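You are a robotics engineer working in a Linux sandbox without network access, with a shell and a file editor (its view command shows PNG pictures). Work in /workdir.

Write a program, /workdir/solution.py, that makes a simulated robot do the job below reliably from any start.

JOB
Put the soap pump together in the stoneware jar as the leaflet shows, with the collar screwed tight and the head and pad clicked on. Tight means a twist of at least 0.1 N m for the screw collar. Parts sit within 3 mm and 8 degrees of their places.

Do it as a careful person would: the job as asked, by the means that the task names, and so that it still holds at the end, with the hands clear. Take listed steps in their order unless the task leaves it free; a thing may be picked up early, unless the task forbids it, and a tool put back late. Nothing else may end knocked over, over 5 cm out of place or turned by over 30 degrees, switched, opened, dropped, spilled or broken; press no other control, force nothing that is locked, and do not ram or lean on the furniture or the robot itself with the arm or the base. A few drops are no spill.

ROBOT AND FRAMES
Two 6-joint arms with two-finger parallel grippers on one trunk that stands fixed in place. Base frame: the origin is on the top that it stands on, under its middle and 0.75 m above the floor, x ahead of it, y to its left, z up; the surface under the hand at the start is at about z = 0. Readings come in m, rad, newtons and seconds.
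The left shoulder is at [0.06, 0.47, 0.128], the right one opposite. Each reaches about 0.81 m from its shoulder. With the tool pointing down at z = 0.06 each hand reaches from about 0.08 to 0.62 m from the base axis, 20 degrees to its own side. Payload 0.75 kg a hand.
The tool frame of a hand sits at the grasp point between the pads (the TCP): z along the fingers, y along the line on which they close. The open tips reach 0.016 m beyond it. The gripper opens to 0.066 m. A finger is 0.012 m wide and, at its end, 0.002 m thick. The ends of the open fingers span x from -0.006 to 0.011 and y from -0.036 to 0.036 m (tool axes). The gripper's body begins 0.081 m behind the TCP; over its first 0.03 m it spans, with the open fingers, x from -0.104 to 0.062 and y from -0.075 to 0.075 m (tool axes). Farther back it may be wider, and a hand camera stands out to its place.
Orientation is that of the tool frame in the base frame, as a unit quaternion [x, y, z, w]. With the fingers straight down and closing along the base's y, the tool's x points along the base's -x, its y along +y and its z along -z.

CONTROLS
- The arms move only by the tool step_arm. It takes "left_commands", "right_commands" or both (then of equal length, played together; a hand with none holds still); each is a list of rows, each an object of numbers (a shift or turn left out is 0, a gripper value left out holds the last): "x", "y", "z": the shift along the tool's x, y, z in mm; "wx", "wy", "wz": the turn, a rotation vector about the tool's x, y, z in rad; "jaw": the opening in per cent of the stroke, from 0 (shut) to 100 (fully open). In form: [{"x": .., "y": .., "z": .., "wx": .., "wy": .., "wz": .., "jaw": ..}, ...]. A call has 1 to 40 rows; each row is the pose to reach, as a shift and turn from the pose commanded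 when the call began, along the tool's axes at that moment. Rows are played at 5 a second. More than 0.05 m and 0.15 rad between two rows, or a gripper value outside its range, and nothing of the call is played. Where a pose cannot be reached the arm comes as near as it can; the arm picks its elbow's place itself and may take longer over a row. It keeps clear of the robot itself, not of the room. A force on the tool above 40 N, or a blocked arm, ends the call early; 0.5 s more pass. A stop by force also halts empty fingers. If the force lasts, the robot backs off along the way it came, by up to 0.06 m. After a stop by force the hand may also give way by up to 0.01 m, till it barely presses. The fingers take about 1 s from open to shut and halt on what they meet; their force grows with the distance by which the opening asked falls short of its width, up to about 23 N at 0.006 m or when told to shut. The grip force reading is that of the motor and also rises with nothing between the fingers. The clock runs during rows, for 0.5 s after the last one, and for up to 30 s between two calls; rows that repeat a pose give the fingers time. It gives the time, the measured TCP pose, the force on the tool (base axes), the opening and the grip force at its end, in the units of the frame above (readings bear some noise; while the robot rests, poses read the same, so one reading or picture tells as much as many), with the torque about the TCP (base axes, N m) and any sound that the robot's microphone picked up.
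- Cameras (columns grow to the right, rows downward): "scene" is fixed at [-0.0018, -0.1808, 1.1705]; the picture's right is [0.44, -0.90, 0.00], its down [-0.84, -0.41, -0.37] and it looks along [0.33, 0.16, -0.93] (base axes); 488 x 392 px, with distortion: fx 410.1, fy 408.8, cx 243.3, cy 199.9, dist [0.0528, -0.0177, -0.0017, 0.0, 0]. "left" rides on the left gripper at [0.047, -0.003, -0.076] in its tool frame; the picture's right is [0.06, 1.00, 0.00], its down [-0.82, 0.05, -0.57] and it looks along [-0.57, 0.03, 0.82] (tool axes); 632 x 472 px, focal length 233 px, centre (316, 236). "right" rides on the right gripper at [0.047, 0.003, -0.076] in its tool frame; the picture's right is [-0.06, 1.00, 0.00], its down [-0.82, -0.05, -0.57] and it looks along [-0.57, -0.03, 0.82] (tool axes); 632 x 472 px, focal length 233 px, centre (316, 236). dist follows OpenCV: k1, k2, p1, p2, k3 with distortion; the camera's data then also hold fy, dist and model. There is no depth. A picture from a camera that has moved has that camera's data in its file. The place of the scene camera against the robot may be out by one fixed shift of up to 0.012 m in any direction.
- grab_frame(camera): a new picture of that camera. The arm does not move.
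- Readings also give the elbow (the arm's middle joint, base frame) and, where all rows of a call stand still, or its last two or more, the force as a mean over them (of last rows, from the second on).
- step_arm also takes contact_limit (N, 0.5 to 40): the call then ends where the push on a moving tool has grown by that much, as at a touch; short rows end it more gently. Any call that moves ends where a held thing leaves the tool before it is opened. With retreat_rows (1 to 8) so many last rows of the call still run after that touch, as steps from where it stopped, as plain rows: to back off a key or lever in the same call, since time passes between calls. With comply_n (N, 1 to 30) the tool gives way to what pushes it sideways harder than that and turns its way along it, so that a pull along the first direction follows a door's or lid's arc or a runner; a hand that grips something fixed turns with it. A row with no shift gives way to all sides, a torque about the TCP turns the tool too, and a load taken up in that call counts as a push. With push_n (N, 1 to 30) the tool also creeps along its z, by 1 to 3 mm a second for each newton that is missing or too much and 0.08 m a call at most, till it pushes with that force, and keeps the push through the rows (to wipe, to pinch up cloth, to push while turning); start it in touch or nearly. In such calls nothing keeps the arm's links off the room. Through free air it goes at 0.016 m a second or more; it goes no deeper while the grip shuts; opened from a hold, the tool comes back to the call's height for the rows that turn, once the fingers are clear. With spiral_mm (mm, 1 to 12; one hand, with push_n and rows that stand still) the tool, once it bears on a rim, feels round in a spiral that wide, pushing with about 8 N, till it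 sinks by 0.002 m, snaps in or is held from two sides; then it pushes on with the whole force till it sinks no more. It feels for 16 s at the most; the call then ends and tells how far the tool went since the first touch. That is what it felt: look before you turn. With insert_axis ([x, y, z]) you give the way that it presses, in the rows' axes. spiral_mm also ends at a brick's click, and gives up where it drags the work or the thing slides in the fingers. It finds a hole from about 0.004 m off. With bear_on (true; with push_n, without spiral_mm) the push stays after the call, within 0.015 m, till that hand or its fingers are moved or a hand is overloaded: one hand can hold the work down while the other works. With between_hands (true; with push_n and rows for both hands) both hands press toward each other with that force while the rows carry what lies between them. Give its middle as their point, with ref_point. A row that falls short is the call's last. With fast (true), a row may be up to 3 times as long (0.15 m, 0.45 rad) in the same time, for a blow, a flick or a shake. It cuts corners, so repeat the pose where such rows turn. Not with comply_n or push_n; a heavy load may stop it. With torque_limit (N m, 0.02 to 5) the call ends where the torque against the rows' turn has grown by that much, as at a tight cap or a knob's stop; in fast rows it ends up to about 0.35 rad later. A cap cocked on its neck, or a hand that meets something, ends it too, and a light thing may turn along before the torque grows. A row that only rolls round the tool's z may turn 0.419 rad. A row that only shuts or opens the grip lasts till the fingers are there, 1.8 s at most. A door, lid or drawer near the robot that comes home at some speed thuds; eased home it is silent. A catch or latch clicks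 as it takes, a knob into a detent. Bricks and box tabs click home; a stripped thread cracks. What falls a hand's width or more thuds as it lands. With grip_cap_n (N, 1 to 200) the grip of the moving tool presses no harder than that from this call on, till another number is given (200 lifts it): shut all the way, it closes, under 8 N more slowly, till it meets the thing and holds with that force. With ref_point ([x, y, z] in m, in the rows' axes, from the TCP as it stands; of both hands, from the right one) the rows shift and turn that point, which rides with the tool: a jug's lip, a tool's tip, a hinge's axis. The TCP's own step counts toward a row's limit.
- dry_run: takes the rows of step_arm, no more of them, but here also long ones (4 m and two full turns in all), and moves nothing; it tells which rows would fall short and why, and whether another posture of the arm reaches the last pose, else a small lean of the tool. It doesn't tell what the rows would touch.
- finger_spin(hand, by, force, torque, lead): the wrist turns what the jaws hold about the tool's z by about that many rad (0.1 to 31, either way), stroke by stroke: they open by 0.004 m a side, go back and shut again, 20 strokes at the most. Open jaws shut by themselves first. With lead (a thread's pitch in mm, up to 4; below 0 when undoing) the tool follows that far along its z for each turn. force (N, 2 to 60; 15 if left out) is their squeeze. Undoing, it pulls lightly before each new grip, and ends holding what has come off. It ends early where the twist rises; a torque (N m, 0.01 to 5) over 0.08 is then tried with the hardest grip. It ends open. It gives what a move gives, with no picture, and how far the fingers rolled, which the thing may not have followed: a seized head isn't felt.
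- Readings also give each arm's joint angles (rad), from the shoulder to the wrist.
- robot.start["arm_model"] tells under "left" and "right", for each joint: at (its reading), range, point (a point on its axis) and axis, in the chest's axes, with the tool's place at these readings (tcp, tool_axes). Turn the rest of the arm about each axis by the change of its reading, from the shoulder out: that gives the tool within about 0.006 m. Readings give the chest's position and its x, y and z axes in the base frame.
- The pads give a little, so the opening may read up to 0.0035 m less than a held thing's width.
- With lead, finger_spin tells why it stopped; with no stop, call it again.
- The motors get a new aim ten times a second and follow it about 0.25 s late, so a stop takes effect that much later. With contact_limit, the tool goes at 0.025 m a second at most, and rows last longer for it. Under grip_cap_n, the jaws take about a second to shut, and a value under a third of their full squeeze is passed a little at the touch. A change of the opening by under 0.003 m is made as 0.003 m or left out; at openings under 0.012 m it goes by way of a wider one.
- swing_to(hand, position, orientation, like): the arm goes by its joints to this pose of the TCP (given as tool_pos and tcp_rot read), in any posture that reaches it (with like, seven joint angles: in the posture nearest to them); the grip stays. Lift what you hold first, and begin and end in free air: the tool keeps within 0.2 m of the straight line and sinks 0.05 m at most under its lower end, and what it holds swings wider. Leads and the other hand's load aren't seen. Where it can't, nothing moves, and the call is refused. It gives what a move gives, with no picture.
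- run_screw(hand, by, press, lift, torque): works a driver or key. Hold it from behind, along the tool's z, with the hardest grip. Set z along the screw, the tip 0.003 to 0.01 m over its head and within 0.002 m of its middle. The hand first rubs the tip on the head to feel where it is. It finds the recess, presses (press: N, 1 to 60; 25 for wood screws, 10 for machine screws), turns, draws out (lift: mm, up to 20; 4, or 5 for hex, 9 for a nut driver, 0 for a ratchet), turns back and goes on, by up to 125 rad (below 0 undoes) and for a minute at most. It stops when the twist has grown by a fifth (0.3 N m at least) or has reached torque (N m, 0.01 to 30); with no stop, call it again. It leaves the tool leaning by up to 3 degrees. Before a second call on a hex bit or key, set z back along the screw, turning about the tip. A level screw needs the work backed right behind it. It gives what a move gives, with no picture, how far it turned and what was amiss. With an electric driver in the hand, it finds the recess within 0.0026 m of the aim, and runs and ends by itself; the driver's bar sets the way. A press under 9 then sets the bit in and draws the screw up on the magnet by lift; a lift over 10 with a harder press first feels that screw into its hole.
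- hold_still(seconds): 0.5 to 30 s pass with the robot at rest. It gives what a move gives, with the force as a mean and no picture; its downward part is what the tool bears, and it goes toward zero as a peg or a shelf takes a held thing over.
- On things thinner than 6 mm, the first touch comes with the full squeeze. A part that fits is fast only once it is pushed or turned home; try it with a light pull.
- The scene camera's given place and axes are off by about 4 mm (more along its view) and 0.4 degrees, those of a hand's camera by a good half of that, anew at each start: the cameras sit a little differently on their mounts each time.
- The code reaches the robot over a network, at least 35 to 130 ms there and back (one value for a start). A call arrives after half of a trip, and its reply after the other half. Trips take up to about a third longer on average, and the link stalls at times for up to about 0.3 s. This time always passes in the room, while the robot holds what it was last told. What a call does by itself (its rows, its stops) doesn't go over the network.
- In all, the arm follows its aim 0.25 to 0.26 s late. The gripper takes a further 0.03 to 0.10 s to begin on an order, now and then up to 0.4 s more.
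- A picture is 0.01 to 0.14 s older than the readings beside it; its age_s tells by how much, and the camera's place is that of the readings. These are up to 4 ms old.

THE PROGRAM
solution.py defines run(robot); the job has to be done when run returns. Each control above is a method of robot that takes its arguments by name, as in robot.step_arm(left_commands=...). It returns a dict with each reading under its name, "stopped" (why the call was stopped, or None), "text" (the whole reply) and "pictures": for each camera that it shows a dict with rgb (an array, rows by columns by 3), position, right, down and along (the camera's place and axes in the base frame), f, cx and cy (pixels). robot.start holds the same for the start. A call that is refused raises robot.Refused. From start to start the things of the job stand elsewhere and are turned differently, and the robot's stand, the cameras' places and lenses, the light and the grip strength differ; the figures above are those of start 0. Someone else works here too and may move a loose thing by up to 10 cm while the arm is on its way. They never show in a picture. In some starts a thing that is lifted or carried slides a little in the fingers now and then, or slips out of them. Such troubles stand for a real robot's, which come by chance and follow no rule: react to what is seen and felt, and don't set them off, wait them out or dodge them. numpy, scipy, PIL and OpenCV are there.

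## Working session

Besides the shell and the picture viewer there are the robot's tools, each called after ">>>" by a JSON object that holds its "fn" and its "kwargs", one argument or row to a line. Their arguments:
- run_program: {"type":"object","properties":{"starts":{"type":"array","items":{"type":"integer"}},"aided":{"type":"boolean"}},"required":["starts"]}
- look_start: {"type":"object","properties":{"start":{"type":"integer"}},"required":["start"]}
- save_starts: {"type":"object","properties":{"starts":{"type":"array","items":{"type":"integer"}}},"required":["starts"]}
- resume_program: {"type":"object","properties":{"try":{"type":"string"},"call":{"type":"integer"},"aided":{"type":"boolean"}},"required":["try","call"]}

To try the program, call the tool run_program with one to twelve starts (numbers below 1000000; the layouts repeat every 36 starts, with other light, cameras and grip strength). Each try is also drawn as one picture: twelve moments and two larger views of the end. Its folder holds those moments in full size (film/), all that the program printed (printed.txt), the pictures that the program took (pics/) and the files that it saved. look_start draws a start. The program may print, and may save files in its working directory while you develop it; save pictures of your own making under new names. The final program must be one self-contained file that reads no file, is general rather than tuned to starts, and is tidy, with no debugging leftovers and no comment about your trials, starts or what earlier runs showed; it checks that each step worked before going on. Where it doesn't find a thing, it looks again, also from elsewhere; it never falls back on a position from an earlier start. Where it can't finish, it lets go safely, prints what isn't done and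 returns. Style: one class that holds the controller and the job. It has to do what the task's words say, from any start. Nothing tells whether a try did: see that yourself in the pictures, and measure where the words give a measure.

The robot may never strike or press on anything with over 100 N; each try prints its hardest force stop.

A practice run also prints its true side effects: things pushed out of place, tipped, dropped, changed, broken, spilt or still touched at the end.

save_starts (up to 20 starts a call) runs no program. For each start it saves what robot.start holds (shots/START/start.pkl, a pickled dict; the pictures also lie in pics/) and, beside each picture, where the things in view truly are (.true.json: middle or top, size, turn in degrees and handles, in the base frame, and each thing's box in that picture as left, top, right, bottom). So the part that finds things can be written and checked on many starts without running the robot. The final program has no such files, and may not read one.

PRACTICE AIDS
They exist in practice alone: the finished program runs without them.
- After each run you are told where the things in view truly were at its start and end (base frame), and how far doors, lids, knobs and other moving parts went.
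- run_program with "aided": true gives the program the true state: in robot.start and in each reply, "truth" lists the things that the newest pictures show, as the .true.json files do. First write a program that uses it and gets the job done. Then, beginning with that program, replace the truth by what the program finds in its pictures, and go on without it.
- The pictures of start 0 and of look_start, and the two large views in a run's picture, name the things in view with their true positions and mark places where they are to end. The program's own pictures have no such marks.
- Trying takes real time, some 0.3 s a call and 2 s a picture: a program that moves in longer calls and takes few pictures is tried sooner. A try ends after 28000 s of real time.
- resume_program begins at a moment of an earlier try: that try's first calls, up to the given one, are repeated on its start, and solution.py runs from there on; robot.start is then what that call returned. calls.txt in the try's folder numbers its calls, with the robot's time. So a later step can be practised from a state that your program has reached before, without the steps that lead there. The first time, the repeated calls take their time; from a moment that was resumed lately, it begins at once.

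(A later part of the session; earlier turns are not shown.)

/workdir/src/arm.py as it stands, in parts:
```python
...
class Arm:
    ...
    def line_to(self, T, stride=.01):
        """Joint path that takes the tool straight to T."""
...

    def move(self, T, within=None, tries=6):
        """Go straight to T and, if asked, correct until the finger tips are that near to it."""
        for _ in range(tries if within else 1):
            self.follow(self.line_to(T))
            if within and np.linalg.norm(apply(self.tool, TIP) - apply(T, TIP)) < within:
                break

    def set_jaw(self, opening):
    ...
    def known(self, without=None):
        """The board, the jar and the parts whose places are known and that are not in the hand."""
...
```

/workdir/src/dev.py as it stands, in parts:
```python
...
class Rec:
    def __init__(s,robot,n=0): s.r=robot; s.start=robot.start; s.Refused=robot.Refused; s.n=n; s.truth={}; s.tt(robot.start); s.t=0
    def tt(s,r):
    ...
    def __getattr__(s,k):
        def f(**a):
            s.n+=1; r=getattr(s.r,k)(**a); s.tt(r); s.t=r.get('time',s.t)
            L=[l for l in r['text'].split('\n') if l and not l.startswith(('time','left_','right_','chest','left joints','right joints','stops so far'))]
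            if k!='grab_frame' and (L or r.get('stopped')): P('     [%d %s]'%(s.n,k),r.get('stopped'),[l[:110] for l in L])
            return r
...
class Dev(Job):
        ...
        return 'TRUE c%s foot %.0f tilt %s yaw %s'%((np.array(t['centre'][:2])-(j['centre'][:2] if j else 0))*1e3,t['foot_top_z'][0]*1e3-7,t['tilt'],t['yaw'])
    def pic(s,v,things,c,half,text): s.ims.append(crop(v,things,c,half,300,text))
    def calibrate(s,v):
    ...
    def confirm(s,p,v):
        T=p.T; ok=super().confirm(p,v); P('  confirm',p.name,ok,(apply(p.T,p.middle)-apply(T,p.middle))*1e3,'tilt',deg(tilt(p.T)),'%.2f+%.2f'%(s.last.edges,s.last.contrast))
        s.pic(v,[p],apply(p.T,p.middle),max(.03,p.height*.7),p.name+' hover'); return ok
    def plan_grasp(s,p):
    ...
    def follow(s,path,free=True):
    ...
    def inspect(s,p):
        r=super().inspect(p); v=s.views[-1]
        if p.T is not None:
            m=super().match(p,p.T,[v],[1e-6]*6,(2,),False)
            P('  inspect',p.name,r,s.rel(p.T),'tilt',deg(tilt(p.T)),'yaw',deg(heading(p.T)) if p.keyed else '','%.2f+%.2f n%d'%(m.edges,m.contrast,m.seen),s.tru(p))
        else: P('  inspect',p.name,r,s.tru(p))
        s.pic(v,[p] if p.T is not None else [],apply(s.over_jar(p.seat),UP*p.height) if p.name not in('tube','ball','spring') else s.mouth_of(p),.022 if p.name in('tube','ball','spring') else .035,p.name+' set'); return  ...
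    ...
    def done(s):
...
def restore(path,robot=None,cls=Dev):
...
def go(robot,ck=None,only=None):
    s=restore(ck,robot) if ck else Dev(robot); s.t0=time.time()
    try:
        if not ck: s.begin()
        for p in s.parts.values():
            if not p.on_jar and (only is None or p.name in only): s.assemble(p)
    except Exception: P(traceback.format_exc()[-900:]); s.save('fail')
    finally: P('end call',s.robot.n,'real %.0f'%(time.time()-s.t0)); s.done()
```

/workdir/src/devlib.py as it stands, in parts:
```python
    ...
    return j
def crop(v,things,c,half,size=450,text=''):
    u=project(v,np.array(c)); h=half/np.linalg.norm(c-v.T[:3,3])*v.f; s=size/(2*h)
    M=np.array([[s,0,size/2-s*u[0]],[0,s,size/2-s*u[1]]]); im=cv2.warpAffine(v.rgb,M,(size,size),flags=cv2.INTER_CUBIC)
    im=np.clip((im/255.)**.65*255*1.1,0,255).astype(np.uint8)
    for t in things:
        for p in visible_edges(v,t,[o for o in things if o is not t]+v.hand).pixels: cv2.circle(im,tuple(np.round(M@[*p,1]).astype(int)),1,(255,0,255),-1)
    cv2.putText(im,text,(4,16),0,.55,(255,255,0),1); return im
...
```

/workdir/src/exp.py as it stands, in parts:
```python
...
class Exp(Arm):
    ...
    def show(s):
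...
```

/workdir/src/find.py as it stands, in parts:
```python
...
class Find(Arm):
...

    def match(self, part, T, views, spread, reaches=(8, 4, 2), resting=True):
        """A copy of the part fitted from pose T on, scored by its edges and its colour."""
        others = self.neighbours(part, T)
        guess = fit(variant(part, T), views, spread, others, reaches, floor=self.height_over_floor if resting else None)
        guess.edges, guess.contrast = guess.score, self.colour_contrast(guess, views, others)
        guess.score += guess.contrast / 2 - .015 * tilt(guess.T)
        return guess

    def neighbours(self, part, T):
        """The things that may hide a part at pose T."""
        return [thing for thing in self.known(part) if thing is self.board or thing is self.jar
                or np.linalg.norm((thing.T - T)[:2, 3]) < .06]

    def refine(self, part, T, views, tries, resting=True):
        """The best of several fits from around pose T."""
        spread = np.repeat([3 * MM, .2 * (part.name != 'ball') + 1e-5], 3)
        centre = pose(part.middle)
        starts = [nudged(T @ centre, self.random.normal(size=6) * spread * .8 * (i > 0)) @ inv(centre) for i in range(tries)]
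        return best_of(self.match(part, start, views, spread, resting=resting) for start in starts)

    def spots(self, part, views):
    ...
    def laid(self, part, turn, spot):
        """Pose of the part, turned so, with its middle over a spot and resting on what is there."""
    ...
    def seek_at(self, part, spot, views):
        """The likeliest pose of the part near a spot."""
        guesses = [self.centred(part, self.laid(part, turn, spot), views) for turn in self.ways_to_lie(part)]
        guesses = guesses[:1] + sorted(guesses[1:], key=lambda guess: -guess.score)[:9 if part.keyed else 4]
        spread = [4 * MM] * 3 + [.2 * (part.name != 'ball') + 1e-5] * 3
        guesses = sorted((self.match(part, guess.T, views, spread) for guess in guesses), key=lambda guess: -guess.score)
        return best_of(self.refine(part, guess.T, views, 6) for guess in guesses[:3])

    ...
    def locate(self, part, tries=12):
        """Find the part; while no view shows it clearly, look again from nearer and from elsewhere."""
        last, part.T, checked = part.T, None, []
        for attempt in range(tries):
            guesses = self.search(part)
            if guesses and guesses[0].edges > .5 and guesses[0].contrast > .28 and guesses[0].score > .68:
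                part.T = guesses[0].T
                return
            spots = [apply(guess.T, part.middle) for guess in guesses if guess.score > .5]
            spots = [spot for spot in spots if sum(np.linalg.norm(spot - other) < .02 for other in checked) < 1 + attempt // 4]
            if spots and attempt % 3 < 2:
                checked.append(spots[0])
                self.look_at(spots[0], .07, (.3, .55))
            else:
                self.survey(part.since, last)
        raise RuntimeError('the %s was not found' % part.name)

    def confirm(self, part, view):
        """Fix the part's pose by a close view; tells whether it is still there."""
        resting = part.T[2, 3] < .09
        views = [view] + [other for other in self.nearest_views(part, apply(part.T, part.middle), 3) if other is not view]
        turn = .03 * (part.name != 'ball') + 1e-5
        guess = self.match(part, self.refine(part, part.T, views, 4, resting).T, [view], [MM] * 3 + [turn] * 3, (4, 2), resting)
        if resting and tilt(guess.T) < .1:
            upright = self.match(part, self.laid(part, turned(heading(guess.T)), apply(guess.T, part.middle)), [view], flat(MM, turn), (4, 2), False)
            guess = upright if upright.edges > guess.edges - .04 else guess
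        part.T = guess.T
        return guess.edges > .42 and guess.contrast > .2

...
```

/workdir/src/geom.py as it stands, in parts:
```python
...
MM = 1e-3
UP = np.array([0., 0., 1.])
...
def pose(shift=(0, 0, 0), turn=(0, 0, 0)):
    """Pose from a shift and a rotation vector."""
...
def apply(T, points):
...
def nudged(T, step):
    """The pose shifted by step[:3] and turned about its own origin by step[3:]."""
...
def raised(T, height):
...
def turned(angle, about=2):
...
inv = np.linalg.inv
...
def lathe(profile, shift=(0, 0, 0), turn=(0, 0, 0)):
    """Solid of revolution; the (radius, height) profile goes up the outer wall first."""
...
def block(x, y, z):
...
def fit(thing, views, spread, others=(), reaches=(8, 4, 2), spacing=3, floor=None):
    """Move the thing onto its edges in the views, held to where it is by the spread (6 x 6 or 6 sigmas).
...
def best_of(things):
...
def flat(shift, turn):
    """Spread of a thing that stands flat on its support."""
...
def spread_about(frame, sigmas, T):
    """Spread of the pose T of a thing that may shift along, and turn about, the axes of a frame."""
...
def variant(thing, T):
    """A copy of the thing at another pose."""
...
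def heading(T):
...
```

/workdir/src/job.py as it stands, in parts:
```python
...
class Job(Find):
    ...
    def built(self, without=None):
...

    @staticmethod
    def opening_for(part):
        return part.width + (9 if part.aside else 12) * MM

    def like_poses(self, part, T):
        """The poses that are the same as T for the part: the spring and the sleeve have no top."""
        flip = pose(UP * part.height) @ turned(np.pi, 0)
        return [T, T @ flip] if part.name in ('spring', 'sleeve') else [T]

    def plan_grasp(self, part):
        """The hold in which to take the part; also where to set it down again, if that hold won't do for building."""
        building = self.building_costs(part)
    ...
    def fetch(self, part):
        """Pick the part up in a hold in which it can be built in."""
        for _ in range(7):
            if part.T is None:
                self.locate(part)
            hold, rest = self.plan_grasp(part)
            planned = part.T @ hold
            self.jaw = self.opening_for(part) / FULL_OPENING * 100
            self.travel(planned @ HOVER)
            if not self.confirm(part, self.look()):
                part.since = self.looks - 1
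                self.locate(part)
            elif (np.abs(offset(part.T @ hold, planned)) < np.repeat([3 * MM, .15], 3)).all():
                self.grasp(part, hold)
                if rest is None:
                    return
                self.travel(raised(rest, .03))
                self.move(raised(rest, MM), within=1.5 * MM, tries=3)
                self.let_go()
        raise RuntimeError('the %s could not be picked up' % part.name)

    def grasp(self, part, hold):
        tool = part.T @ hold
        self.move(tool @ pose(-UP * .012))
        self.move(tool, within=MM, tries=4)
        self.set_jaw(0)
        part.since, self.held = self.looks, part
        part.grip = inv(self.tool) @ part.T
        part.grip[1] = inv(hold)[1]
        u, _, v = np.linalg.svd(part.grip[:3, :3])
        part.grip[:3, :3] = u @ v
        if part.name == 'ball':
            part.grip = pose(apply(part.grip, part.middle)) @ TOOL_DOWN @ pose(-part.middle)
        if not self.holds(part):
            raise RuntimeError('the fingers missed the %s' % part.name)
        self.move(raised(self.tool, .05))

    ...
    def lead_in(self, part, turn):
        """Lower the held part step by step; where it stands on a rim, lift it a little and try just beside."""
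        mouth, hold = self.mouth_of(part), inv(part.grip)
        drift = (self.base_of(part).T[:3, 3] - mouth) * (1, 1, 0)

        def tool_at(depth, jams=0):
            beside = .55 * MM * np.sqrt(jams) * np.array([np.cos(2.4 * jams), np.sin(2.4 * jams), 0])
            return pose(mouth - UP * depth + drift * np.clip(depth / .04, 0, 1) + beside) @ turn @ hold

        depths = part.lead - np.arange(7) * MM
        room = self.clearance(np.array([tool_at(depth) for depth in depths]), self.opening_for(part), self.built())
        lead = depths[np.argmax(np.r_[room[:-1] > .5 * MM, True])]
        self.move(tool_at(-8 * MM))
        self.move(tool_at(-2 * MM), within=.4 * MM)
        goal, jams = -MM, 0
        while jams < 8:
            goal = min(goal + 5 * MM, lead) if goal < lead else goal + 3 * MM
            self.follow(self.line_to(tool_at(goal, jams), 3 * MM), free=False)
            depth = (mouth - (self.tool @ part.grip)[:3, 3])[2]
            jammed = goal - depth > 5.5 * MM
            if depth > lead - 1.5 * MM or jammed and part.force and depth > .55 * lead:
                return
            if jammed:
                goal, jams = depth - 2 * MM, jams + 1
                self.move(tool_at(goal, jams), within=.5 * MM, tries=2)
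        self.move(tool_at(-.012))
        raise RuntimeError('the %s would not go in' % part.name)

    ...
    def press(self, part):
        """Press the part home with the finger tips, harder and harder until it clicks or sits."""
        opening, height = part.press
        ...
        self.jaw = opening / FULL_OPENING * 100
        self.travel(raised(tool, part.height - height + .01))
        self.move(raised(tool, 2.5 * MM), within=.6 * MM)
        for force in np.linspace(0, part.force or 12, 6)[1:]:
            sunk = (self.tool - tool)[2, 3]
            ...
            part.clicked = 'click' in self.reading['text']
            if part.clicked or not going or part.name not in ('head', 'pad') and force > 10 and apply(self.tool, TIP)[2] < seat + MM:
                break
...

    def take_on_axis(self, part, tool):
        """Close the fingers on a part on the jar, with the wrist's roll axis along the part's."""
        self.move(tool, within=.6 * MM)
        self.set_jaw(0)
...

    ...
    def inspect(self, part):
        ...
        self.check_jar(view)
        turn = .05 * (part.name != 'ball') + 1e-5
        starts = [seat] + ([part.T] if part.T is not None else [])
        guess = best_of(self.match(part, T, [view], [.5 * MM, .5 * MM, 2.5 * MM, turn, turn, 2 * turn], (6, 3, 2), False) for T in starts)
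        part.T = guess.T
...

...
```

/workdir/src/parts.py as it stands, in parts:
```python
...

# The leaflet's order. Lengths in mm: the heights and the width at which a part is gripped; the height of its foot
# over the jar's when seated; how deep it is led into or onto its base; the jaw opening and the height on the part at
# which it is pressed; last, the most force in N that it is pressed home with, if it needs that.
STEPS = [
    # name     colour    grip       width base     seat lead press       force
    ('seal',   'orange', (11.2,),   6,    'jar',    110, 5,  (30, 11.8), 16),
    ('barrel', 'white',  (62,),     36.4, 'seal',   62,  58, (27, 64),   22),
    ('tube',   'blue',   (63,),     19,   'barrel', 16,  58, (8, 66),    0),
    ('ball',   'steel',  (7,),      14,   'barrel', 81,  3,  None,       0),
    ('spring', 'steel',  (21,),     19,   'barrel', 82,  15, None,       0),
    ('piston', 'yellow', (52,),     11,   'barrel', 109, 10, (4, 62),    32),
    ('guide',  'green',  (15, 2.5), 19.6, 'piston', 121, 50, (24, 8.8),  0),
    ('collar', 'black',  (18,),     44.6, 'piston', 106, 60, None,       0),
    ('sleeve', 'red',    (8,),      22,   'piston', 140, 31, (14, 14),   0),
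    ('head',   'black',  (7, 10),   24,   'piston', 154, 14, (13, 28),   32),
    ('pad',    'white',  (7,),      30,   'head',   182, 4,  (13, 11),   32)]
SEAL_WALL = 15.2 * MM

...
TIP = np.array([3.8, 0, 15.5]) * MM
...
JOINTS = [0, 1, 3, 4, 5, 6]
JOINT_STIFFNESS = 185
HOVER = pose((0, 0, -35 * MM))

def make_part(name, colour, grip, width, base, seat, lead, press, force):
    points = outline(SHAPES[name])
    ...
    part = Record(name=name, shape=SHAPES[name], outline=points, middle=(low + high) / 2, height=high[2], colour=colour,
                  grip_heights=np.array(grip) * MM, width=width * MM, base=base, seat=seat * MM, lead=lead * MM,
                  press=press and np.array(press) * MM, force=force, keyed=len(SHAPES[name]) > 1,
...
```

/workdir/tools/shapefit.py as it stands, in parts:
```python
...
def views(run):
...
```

```bash
cd /workdir; python - <<'E'
import re
s=open('src/parts.py').read()
def sub(name,new):
    global s
    s,n=re.subn(r'    %s=\[lathe.*\n'%name,'    %s=%s\n'%(name,new),s,1); assert n
sub('tube','[lathe([(0, 0), (4, 0), (4, 58), (9.75, 58), (9.75, 66), (4.35, 66), (3.4, 63), (3.4, 50)])],')
sub('piston','[lathe([(0, 0), (10, 0), (10, 10.2), (6.05, 10.2), (6.05, 60.7), (4.8, 62), (0, 62)])],')
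sub('guide','[lathe([(9.7, 0), (9.7, 5.3), (16.1, 5.3), (16.1, 9), (9.9, 9), (9.9, 18.2), (9.1, 19), (6.2, 19), (6.2, 0), (9.7, 0)])],')
sub('collar','[lathe([(22.4, 0), (22.4, 27), (10.35, 27), (10.35, 25), (19.5, 25), (19.5, 0), (22.4, 0)])],')
sub('sleeve','[lathe([(11.1, 0), (11.1, 14), (6.2, 14), (6.2, 0), (11.1, 0)]), block((10.9, 22), (-1.9, 1.9), (0, 14))],')
sub('pad','[lathe([(5, 6), (5, 0), (15, 0), (15, 9.8), (13.2, 11), (0, 11)])])')
a=s.index("# The leaflet's order."); b=s.index("SEAL_WALL =")
s=s[:a]+'''# The leaflet's order. Lengths in mm: the heights and the width at which a part is gripped; the height of its foot
# over the jar's when seated; how deep it is led into or onto its base, and how nearly it is aimed; the jaw opening
# and the height on the part for pressing it; last, the most force in N that it is pressed home with, if it needs that.
STEPS = [
    # name     colour    grip     width base      seat lead aim  press       force
    ('seal',   'orange', (11.2,), 6,    'jar',    110, 5,   .6,  (30, 11.8), 12),
    ('barrel', 'white',  (63,),   36.4, 'seal',   62,  56,  2,   (27, 64),   27),
    ('tube',   'blue',   (66,),   19.5, 'barrel', 15,  60,  2,   (8, 66),    0),
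    ('ball',   'steel',  (7,),    14,   'barrel', 78,  4,   1.5, None,       0),
    ('spring', 'steel',  (21,),   19,   'barrel', 81,  14,  .7,  None,       0),
    ('piston', 'yellow', (52,),   12,   'barrel', 109, 10,  .7,  (4, 62),    27),
    ('guide',  'green',  (16,),   19.8, 'piston', 121, 48,  .6,  (24, 9),    0),
    ('collar', 'black',  (19,),   44.8, 'piston', 106, 58,  2,   None,       0),
    ('sleeve', 'red',    (9,),    22.2, 'piston', 140, 29,  .6,  (15, 14),   0),
    ('head',   'black',  (7, 10), 24,   'piston', 154, 14,  .6,  (13, 28),   27),
    ('pad',    'white',  (8,),    30,   'head',   182, 4,   .5,  (13, 11),   27)]
'''+s[b:]
s=s.replace("seat, lead, press, force):","seat, lead, aim, press, force):").replace("lead=lead * MM,","lead=lead * MM, aim=aim * MM,").replace("JOINT_STIFFNESS = 185","JOINT_STIFFNESS = 180")
open('src/parts.py','w').write(s)

s=open('src/arm.py').read()
s=s.replace('''        """Go straight to T and, if asked, correct until the finger tips are that near to it."""
        for _ in range(tries if within else 1):
            self.follow(self.line_to(T))
            if within and np.linalg.norm(apply(self.tool, TIP) - apply(T, TIP)) < within:
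                break
''','''        """Go straight to T and, if asked, correct until the finger tips are that near to it; height counts for less."""
        for _ in range(tries if within else 1):
            self.follow(self.line_to(T))
            if within and np.linalg.norm((apply(self.tool, TIP) - apply(T, TIP)) * (1, 1, height_weight)) < within:
                break
''').replace("def move(self, T, within=None, tries=6):","def move(self, T, within=None, height_weight=.25, tries=5):")
open('src/arm.py','w').write(s)

s=open('src/find.py').read()
s=s.replace('''        spread = np.repeat([3 * MM, .2 * (part.name != 'ball') + 1e-5], 3)
        centre = pose(part.middle)
        starts = [nudged(T @ centre, self.random.normal(size=6) * spread * .8 * (i > 0)) @ inv(centre) for i in range(tries)]
        return best_of(self.match(part, start, views, spread, resting=resting) for start in starts)
''','''        steps = self.random.multivariate_normal(np.zeros(6), self.spread(part, T, 2.4 * MM, .16), tries - 1)
        return best_of(self.match(part, start, views, 3 * MM, .2, resting=resting) for start in [T, *(nudged(T, step) for step in steps)])
''')
s=s.replace('''    def match(self, part, T, views, spread, reaches=(8, 4, 2), resting=True):
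        """A copy of the part fitted from pose T on, scored by its edges and its colour."""
        others = self.neighbours(part, T)
        guess = fit(variant(part, T), views, spread, others, reaches, floor=self.height_over_floor if resting else None)
''','''    @staticmethod
    def spread(part, T, shift, turn):
        """Spread of a part at pose T that may shift and may turn about its middle, in the ways that show."""
        turns = np.array([1, 1, part.keyed]) * turn * (part.name != 'ball')
        return spread_about(T @ pose(part.middle), np.r_[np.ones(3) * shift, turns] + 1e-6, T)

    def match(self, part, T, views, shift, turn, reaches=(8, 4, 2), resting=True):
        """A copy of the part fitted from pose T on, scored by its edges and its colour."""
        others, floor = self.neighbours(part, T), self.height_over_floor if resting else None
        guess = fit(variant(part, T), views, self.spread(part, T, shift, turn), others, reaches, floor=floor)
''')
s=s.replace("""        spread = [4 * MM] * 3 + [.2 * (part.name != 'ball') + 1e-5] * 3
        guesses = sorted((self.match(part, guess.T, views, spread) for""","""        guesses = sorted((self.match(part, guess.T, views, 4 * MM, .2) for""")
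s=s.replace("""        turn = .03 * (part.name != 'ball') + 1e-5
        guess = self.match(part, self.refine(part, part.T, views, 4, resting).T, [view], [MM] * 3 + [turn] * 3, (4, 2), resting)
""","""        guess = self.match(part, self.refine(part, part.T, views, 4, resting).T, [view], MM, .03, (4, 2), resting)
""")
s=s.replace("""            upright = self.match(part, self.laid(part, turned(heading(guess.T)), apply(guess.T, part.middle)), [view], flat(MM, turn), (4, 2), False)
""","""            upright = self.laid(part, turned(heading(guess.T)), apply(guess.T, part.middle))
            upright = self.match(part, upright, [view], (MM, MM, 0), (0, 0, .03), (4, 2), False)
""")
s=s.replace("return guess.edges > .42 and guess.contrast > .2","return guess.edges > .3 and guess.contrast > .18 and guess.edges + guess.contrast > .62")
s=s.replace("if guesses and guesses[0].edges > .5 and guesses[0].contrast > .28 and guesses[0].score > .68:","if guesses and guesses[0].edges > .45 and guesses[0].contrast > .28 and guesses[0].score > (.6 if part.name == 'ball' else .68):")
s=s.replace("""        return [thing for thing in self.known(part) if thing is self.board or thing is self.jar
                or np.linalg.norm((thing.T - T)[:2, 3]) < .06]""","""        return [thing for thing in self.known(part) if thing is self.board or thing is self.jar
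                or np.linalg.norm((thing.T - T)[:2, 3]) < .06]""")
open('src/find.py','w').write(s)

s=open('src/job.py').read()
s=s.replace("self.move(raised(rest, MM), within=1.5 * MM, tries=3)","self.move(raised(rest, MM), 1.5 * MM, 1, 3)")
s=s.replace("""        self.move(tool @ pose(-UP * .012))
        self.move(tool, within=MM, tries=4)""","""        self.follow(self.line_to(tool @ pose(-UP * .015)))
        self.move(tool, 1.1 * MM, 1, 4)""")
s=s.replace("""        self.move(tool_at(-8 * MM))
        self.move(tool_at(-2 * MM), within=.4 * MM)""","""        self.move(tool_at(-9 * MM))
        self.move(tool_at(-2.5 * MM), part.aim)""")
s=s.replace("self.move(tool_at(goal, jams), within=.5 * MM, tries=2)","self.move(tool_at(goal, jams), .6 * MM, tries=2)")
s=s.replace("self.move(raised(tool, 2.5 * MM), within=.6 * MM)","self.move(raised(tool, 2.5 * MM), MM)")
s=s.replace("self.move(tool, within=.6 * MM)","self.move(tool, .7 * MM)")
s=s.replace("for force in np.linspace(0, part.force or 12, 6)[1:]:","for force in np.arange(3, (part.force or 9) + 1, 6 if part.force > 20 else 3):")
s=s.replace("and force > 10 and","and force > 8 and")
s=s.replace("""        turn = .05 * (part.name != 'ball') + 1e-5
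        starts""","""        starts""")
s=s.replace("self.match(part, T, [view], [.5 * MM, .5 * MM, 2.5 * MM, turn, turn, 2 * turn], (6, 3, 2), False)","self.match(part, T, [view], (.4 * MM, .4 * MM, 2.5 * MM), (lean, lean, .1), (6, 3, 2), False)")
s=s.replace("        starts = [seat] +","        lean = min(.7 * MM / part.height, .05)\n        starts = [seat] +")
open('src/job.py','w').write(s)

s=open('src/dev.py').read()
s=s.replace("m=super().match(p,p.T,[v],[1e-6]*6,(2,),False)","m=super().match(p,p.T,[v],0,0,(2,),False)")
s=s.replace("s.n+=1; r=getattr(s.r,k)(**a);","s.n+=1; t0=time.time(); r=getattr(s.r,k)(**a); s.spent[k]=s.spent.get(k,0)+time.time()-t0;").replace("s.tt(robot.start); s.t=0","s.tt(robot.start); s.t=0; s.spent={}")
s=s.replace("'real %.0f'%(time.time()-s.t0)); s.done()","'real %.0f cpu %.0f'%(time.time()-s.t0,time.process_time()),{k:round(v) for k,v in s.robot.spent.items()}); s.done()")
s=s.replace("s.pic(v,[p],apply(p.T,p.middle)","s.pic(v,[p],apply(p.T,p.middle)").replace("def pic(s,v,things,c,half,text): s.ims.append(crop(v,things,c,half,300,text))","def pic(s,v,things,c,half,text): s.ims.append(crop(v,things,c,half,260,text,s.built()+[s.board]))")
open('src/dev.py','w').write(s)
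s=open('src/devlib.py').read()
s=s.replace("size=450,text=''):","size=450,text='',more=()):").replace("[o for o in things if o is not t]+v.hand","[o for o in [*things,*more] if o is not t]+v.hand")
open('src/devlib.py','w').write(s)
E
cat > solution.py <<'E'
import sys; sys.path.insert(0,'/workdir/src')
from dev import go
def run(robot): go(robot,'/workdir/runs/022_start0/ck_piston.pkl')
E
export OMP_NUM_THREADS=1 OPENBLAS_NUM_THREADS=1; python - <<'E'
import sys; sys.path.insert(0,'/workdir/src')
from dev import *
s=restore('/workdir/runs/022_start0/ck_fail.pkl'); s.held=None; p=s.parts['guide']; p.since=0
print(s.confirm(p,s.views[-1])); s.plan_grasp(p)
E
```

```text
  confirm guide True [ 0.   0.1 -0. ] tilt 0 0.65+0.79
True
  plan guide lean -15 slant 15 <stdin>:5: DeprecationWarning: 'count' is passed as positional argument
```

>>> {"fn": "resume_program", "kwargs": {
  "try": "022_start0",
  "call": 230,
  "aided": true
}}

```text
start 0: the program ran to its end; ended at 1143 s after 210 calls; force stops 0; side effects: pump head is still touched; picture: runs/023_start0/film.png
truly, at the start (base frame, m): neck seal middle [0.265, 0.325, 0.013], turned -90.0 degrees; pump barrel middle [0.435, 0.33, 0.039], turned -90.0 degrees; dip tube middle [0.435, 0.27, 0.04], turned -90.0 degrees; valve ball middle [0.305, 0.206, 0.014], turned 45.0 degrees; pump spring middle [0.486, 0.224, 0.021], turned 169.0 degrees; piston middle [0.265, 0.005, 0.038], turned -90.0 degrees; guide ring middle [0.286, 0.131, 0.017], turned -117.0 degrees; lock sleeve middle [0.23, 0.135, 0.014], turned -88.0 degrees; screw collar middle [0.21, -0.033, 0.017], turned -24.0 degrees; spout head middle [0.504, -0.007, 0.013], turned 45.0 degrees; thumb pad middle [0.34, 0.325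, 0.013], turned -90.0 degrees; bottle cap middle [0.3, -0.33, 0.081], turned -85.0 degrees; white spray button middle [0.399, 0.446, 0.109], slid to -0.0 (shut 0.0, open 0.005); spray hood middle [0.399, 0.446, 0.106], turned -25.0 degrees; bottle cap middle [0.39, -0.335, 0.081], turned -95.0 degrees; blue spray button middle [0.461, 0.436, 0.124], slid to -0.0 (shut 0.0, open 0.005)
truly, at the end (base frame, m): piston middle [0.383, 0.17, 0.147], turned -14.0 degrees; guide ring middle [0.383, 0.17, 0.137], turned -125.0 degrees; lock sleeve middle [0.378, 0.17, 0.154], turned -91.0 degrees; screw collar middle [0.383, 0.17, 0.126], turned -24.0 degrees; spout head middle [0.365, 0.182, 0.209], turned -130.0 degrees; thumb pad middle [0.34, 0.325, 0.013], turned -90.0 degrees; stoneware jar middle [0.383, 0.17, 0.066], turned 19.0 degrees; parts board middle [0.36, 0.17, 0.022], turned -90.0 degrees; bottle cap middle [0.3, -0.33, 0.081], turned -85.0 degrees; bottle cap middle [0.39, -0.335, 0.081], turned -95.0 degrees; blue spray button middle [0.461, 0.436, 0.124], slid to -0.0 (shut 0.0, open 0.005); white spray button middle [0.399, 0.446, 0.109], slid to -0.0 (shut 0.0, open 0.005); spray hood middle [0.399, 0.446, 0.106], turned -25.0 degrees; spray top middle [0.461, 0.436, 0.061], turned 20.0 degrees; spray top middle [0.399, 0.446, 0.053], turned -25.0 degrees; medium travel bottle middle [0.3, -0.33, 0.043], turned -85.0 degrees
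truly, parts that move: white spray button slides from 0 (shut) to 5 (open) mm: -0 at the start, -0 to -0 on the way, -0 at the end; blue spray button slides from 0 (shut) to 5 (open) mm: -0 at the start, -0 to -0 on the way, -0 at the end; soap pump slides from 0 (shut) to 11 (open) mm: -0 at the start, -0 to -0 on the way, -0 at the end; pump swivel turns from 0 (shut) to 360 (open) degrees: 0 at the start, 0 to 0 on the way, 0 at the end
```

```bash
cd /workdir; ls runs; wc -l src/*.py dev.py
```

```text
002_start1
004_start0
005_start0
006_start0
007_start1
007_start5
008_start2
009_start0
009_start3
010_start0
011_start0
012_start0
013_start0
014_start0
015_start0
016_start0
017_start0
018_start0
019_start0
020_start0
021_start13
021_start14
021_start19
021_start20
021_start24
021_start28
021_start29
021_start4
022_start0
023_start0
  294 src/arm.py
  110 src/dev.py
   36 src/devlib.py
   85 src/exp.py
  251 src/find.py
  354 src/geom.py
  371 src/job.py
   93 src/parts.py
 1594 totalwc: dev.py: No such file or directory
```

```bash
cd /workdir; cat runs/023_start0/log.txt | cut -c1-260; ls runs/023_start0
```

```text
guide call 230 t=0 real 0
  plan guide lean 30 slant 31 
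  confirm guide True [ 0.  -0.  -0.3] tilt 0 0.61+0.76
  grasp gap 18.8 [-0.1  0.   1.1] call 238
  in hand [ 0.8 -0.  -0.5] [0 0 1] 0.66
  mouth [  1.7  -0.6 172.7] 0.74 call 241
  led (-1.8 0.6) (0.1 1.7) (-1.0 0.9) (-0.2 -0.0) 3/4 9/9 14/14 19/19 24/24 29/29 33/34 38/39 43/44 48/48
  inspect guide True [ -0.3   0.3 120.8] tilt 0 yaw  0.63+0.66 n156 TRUE c[0. 0.] foot 121 tilt 0 yaw 128.0
== ck guide 260
collar call 260 t=642 real 167
  plan collar lean 30 slant 18 
  confirm collar True [ 0.4  0.1 -1.8] tilt 11 0.72+0.89
  grasp gap 44.2 [ 0.7  0.  -1.3] call 267
  in hand [ 2.3 -0.1 -0.4] [0 3 0] 0.70
  mouth [  0.9   0.1 172.6] 0.63 call 270
  led (-0.9 -0.2) (-0.3 -0.2) 4/4 10/9 15/14 20/19 24/24 29/29 35/34 40/39 46/44 48/49 54/54 59/58
  inspect collar True [  0.   -0.2 111.7] tilt 1 yaw  0.70+0.24 n157 TRUE c[0. 0.] foot 112 tilt 0 yaw 56.0
  screw collar call 288
     tip [  0.3  -4.3 179.9] F [ 6.3 -4.   1.9] tz -0.01 q5 2.30 gap 61.1
     tip [  0.2  -4.8 125.7] F [-0.5 -0.3  1.6] tz -0.04 q5 2.30 gap 61.1
     tip [ -0.1  -4.9 124. ] F [-1.3  1.7  0.9] tz -0.06 q5 2.30 gap 43.6
     tip [  5.6   0.  121.6] F [-0.8  1.4 -2.6] tz 0.07 q5 -2.30 gap 43.6
     tip [  5.7   0.1 121.5] F [-1.4  2.8 -3.8] tz 0.04 q5 -2.30 gap 43.6
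     tip [  5.6   0.1 121.7] F [-1.2  0.9 -1.3] tz 0.04 q5 -2.30 gap 60.4
     tip [ -2.4  -3.8 122.4] F [ 3.  -2.3 -0.5] tz -0.06 q5 2.30 gap 60.4
     tip [ -1.   -5.  122.5] F [-4.8  3.8 -0.9] tz -0.03 q5 2.30 gap 60.4
     tip [ -0.3  -4.1 123. ] F [ 6.1 -4.8  0.8] tz -0.02 q5 2.30 gap 60.4
     tip [ -0.2  -2.9 123.2] F [ 2.9 -2.9  0.1] tz -0.02 q5 2.31 gap 44.2
     tip [  5.5   2.3 120.2] F [-1.2  1.4  0. ] tz 0.09 q5 -2.29 gap 44.2
     tip [  5.5   2.3 120.2] F [ 1.6 -0.7  0. ] tz 0.02 q5 -2.29 gap 44.2
     tip [  5.5   2.4 120.2] F [ 1.4 -0.8 -0.8] tz 0.02 q5 -2.29 gap 61.1
     tip [  0.4  -4.1 120.7] F [ 1.   0.1 -0.4] tz -0.08 q5 2.29 gap 61.1
     tip [ -0.1  -3.5 120.7] F [-0.2 -0.3 -0.6] tz -0.07 q5 2.30 gap 61.1
     tip [ -1.   -3.4 119.4] F [-2.8  3.2  0. ] tz 0.06 q5 2.30 gap 61.1
     tip [  0.1  -3.3 119.7] F [-1.4  3.5  0.8] tz 0.05 q5 2.29 gap 43.9
     tip [  6.6   0.9 118.3] F [ 1.9 -2.3  2.6] tz 0.28 q5 -2.30 gap 43.6
     tip [  6.7   0.8 118.3] F [ 2.2 -1.2  1. ] tz 0.04 q5 -2.30 gap 43.6
     tip [  6.7   0.9 118.4] F [ 0.7  0.  -0.3] tz 0.02 q5 -2.30 gap 60.7
     tip [ -2.   -5.  117.6] F [ 4.9 -3.8  0.3] tz -0.06 q5 2.30 gap 60.7
     tip [ -0.6  -4.6 118. ] F [-4.1  4.  -1.7] tz 0.07 q5 2.30 gap 60.7
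     tip [ -0.2  -4.1 117.6] F [ 5.1 -3.7  1.6] tz -0.01 q5 2.30 gap 60.7
     tip [ -0.3  -3.5 117.8] F [ 5.3 -4.1  0.1] tz 0.03 q5 2.30 gap 44.2
     tip [  5.6   1.  116.4] F [ 1.7 -1.5  0.2] tz 0.28 q5 -2.30 gap 43.6
     tip [  5.6   1.  116.4] F [ 0.9 -1.4  0. ] tz 0.05 q5 -2.30 gap 43.6
     tip [  5.6   1.1 116.5] F [ 1.3 -1.4 -0.1] tz 0.03 q5 -2.30 gap 60.4
     tip [ -1.6  -3.7 114. ] F [ 1.9 -1.   1.1] tz -0.07 q5 2.30 gap 60.4
     tip [ -0.7  -3.5 115. ] F [-0.7  2.  -2. ] tz -0.08 q5 2.30 gap 60.4
     tip [  0.3  -3.9 115.2] F [-0.6  2.  -0.2] tz -0.05 q5 2.30 gap 43.9
     [324 step_arm] stopped in row 40 (left hand): the torque grew by the amount asked; the commanded pose is now the measured one ['stopped in row 40 (left hand): the torque grew by the amount asked; the commanded pose is now the measured one']
     tip [ -0.5   2.6 115.1] F [ 2.8 -2.3  1.8] tz -0.36 q5 0.03 gap 43.6
     tip [ -1.2   3.4 115.1] F [-2.1  0.5 -9.4] tz -0.01 q5 0.05 gap 43.6
     tip [  0.2   2.  119.3] F [ 1.5 -1.  -1.9] tz -0.04 q5 0.05 gap 60.7
     tip [ -0.4   3.2 198.6] F [-0.2 -0.8 -1.8] tz -0.02 q5 0.05 gap 60.7
  inspect collar True [  0.4   0.  105.5] tilt 0 yaw  0.69+0.49 n128 TRUE c[0. 0.] foot 106 tilt 0 yaw -24.0
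== ck collar 329
sleeve call 329 t=892 real 994
  front 180 TRUE 19.0
== ck front 332
  plan sleeve lean -15 slant 13 
  confirm sleeve True [ 1.1 -0.3 -0.6] tilt 0 0.71+0.62
  grasp gap 21.1 [ 0.8  0.  -0.3] call 341
  in hand [ 0.6 -0.  -0.4] [ 0  0 -1] 0.64
  mouth [ -1.    0.7 172.6] 0.79 call 343
  led (0.7 -0.4) (-1.2 -0.3) (-0.0 -1.5) (-0.9 1.1) (-0.7 -1.1) (-0.4 -0.9) 4/4 9/9 13/14 18/19 23/24 28/29
  inspect sleeve True [ -0.    0.8 140.8] tilt 1 yaw 176 0.63+0.55 n106 TRUE c[-5.  1.] foot 140 tilt 0 yaw -91.0
  turn_to_front sleeve call 359
     tip [ -3.8  -0.2 183.5] F [ 5.  -5.2  1.7] tz 0.11 q5 1.09 gap 34.0
     tip [ -4.4  -0.3 145.7] F [0.1 0.6 1.9] tz -0.10 q5 1.09 gap 34.0
     tip [ -3.2  -1.1 145.4] F [-5.5  4.1 -2.2] tz -0.04 q5 1.09 gap 34.0
     tip [ -2.2  -0.6 145.5] F [-4.1  4.4  0.1] tz -0.04 q5 1.09 gap 20.8
     tip [ -2.1  -0.9 145.6] F [-0.2  0.4 -0.1] tz -0.10 q5 1.16 gap 20.8
     tip [ -2.   -1.  145.8] F [-0.7  1.1 -1. ] tz -0.05 q5 1.16 gap 34.7
     tip [ -1.3  -1.2 186.4] F [ 0.5  0.5 -2.1] tz -0.09 q5 1.16 gap 34.7
  inspect sleeve True [ -0.1   0.1 140. ] tilt 1 yaw -176 0.66+0.46 n99 TRUE c[-5.  0.] foot 140 tilt 0 yaw -87.0
  turn_to_front sleeve call 368
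     tip [ -3.1  -1.1 186. ] F [ 4.8 -4.9  1.2] tz 0.02 q5 1.23 gap 34.7
     tip [ -3.1  -1.5 145. ] F [1.4 0.5 1.9] tz -0.05 q5 1.23 gap 34.7
     tip [ -3.1  -1.7 144.5] F [-1.   2.5  4. ] tz 0.05 q5 1.23 gap 20.8
     tip [ -3.7  -1.1 144.7] F [-2.8  2.8 -3.1] tz 0.07 q5 1.16 gap 20.8
     tip [ -3.6  -1.1 145. ] F [-2.9  1.7 -1.5] tz 0.00 q5 1.16 gap 34.0
     tip [ -3.1  -1.4 185.1] F [ 1.2 -0.6 -2.1] tz 0.06 q5 1.16 gap 34.0
  inspect sleeve True [ -0.3  -0.1 139.7] tilt 1 yaw -178 0.69+0.50 n113 TRUE c[-6.  1.] foot 140 tilt 0 yaw -91.0
== ck sleeve 376
head call 376 t=1004 real 1189
  plan head lean -120 slant 30 STAGE
  confirm head True [-0.3 -0.5 -0.3] tilt 93 0.68+0.46
  grasp gap 22.8 [ 1.3  0.  -0.6] call 386
  plan head lean 75 slant 15 
  confirm head True [ 0.4  1.5 -3.8] tilt 89 0.53+0.48
  grasp gap 23.1 [-1.7  0.   2.7] call 401
  in hand [0.4 0.7 0.3] [-2  0 -1] 0.59
  mouth [ -1.2  -0.1 172.3] 0.63 call 404
  led (-1.4 0.1) (-1.0 -0.4) (-1.3 -0.1) (-0.8 0.1) (-0.5 0.2) 2/4 2/9 (0.2 0.7) (-1.4 1.0) 3/5 3/10 (1.6 -2.3) (-0.4 0.5) 2/6 2/11 (-0.2 0.3) (0.4 0.4) 2/5 3/10 (-1.6 0.5) (-1.7 0.3) 3/6 3/11 (2.8 -2.8) (-0.1 0.6) 3/6 3/11 (-0.2 1.3) 3/6 3/11 (-0.4 -1.1) 3/6 
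 go
    if not p.on_jar and (only is None or p.name in only): s.assemble(p)
                                                          ~~~~~~~~~~^^^
  File "/workdir/src/dev.py", line 82, in assemble
    P(p.name,'call',s.robot.n,'t=%.0f'%s.robot.t,'real %.0f'%(time.time()-s.t0)); super().assemble(p); s.save(p.name)
                                                                                  ~~~~~~~~~~~~~~~~^^^
  File "/workdir/src/job.py", line 367, in assemble
    self.put_on(part)
    ~~~~~~~~~~~^^^^^^
  File "/workdir/src/job.py", line 185, in put_on
    self.lead_in(part, turn)
    ~~~~~~~~~~~~^^^^^^^^^^^^
  File "/workdir/src/dev.py", line 53, in lead_in
    try: return super().lead_in(p,*a)
                ~~~~~~~~~~~~~~~^^^^^^
  File "/workdir/src/job.py", line 228, in lead_in
    raise RuntimeError('the %s would not go in' % part.name)
RuntimeError: the head would not go in

== ck fail 440
end call 440 real 1664 cpu 15 {'step_arm': 1639, 'grab_frame': 10}
calls.txt
ck_collar.pkl
ck_fail.pkl
ck_front.pkl
ck_guide.pkl
ck_sleeve.pkl
film
film.png
log.txt
pics
printed.txt
sheet0.png
solution.py
```

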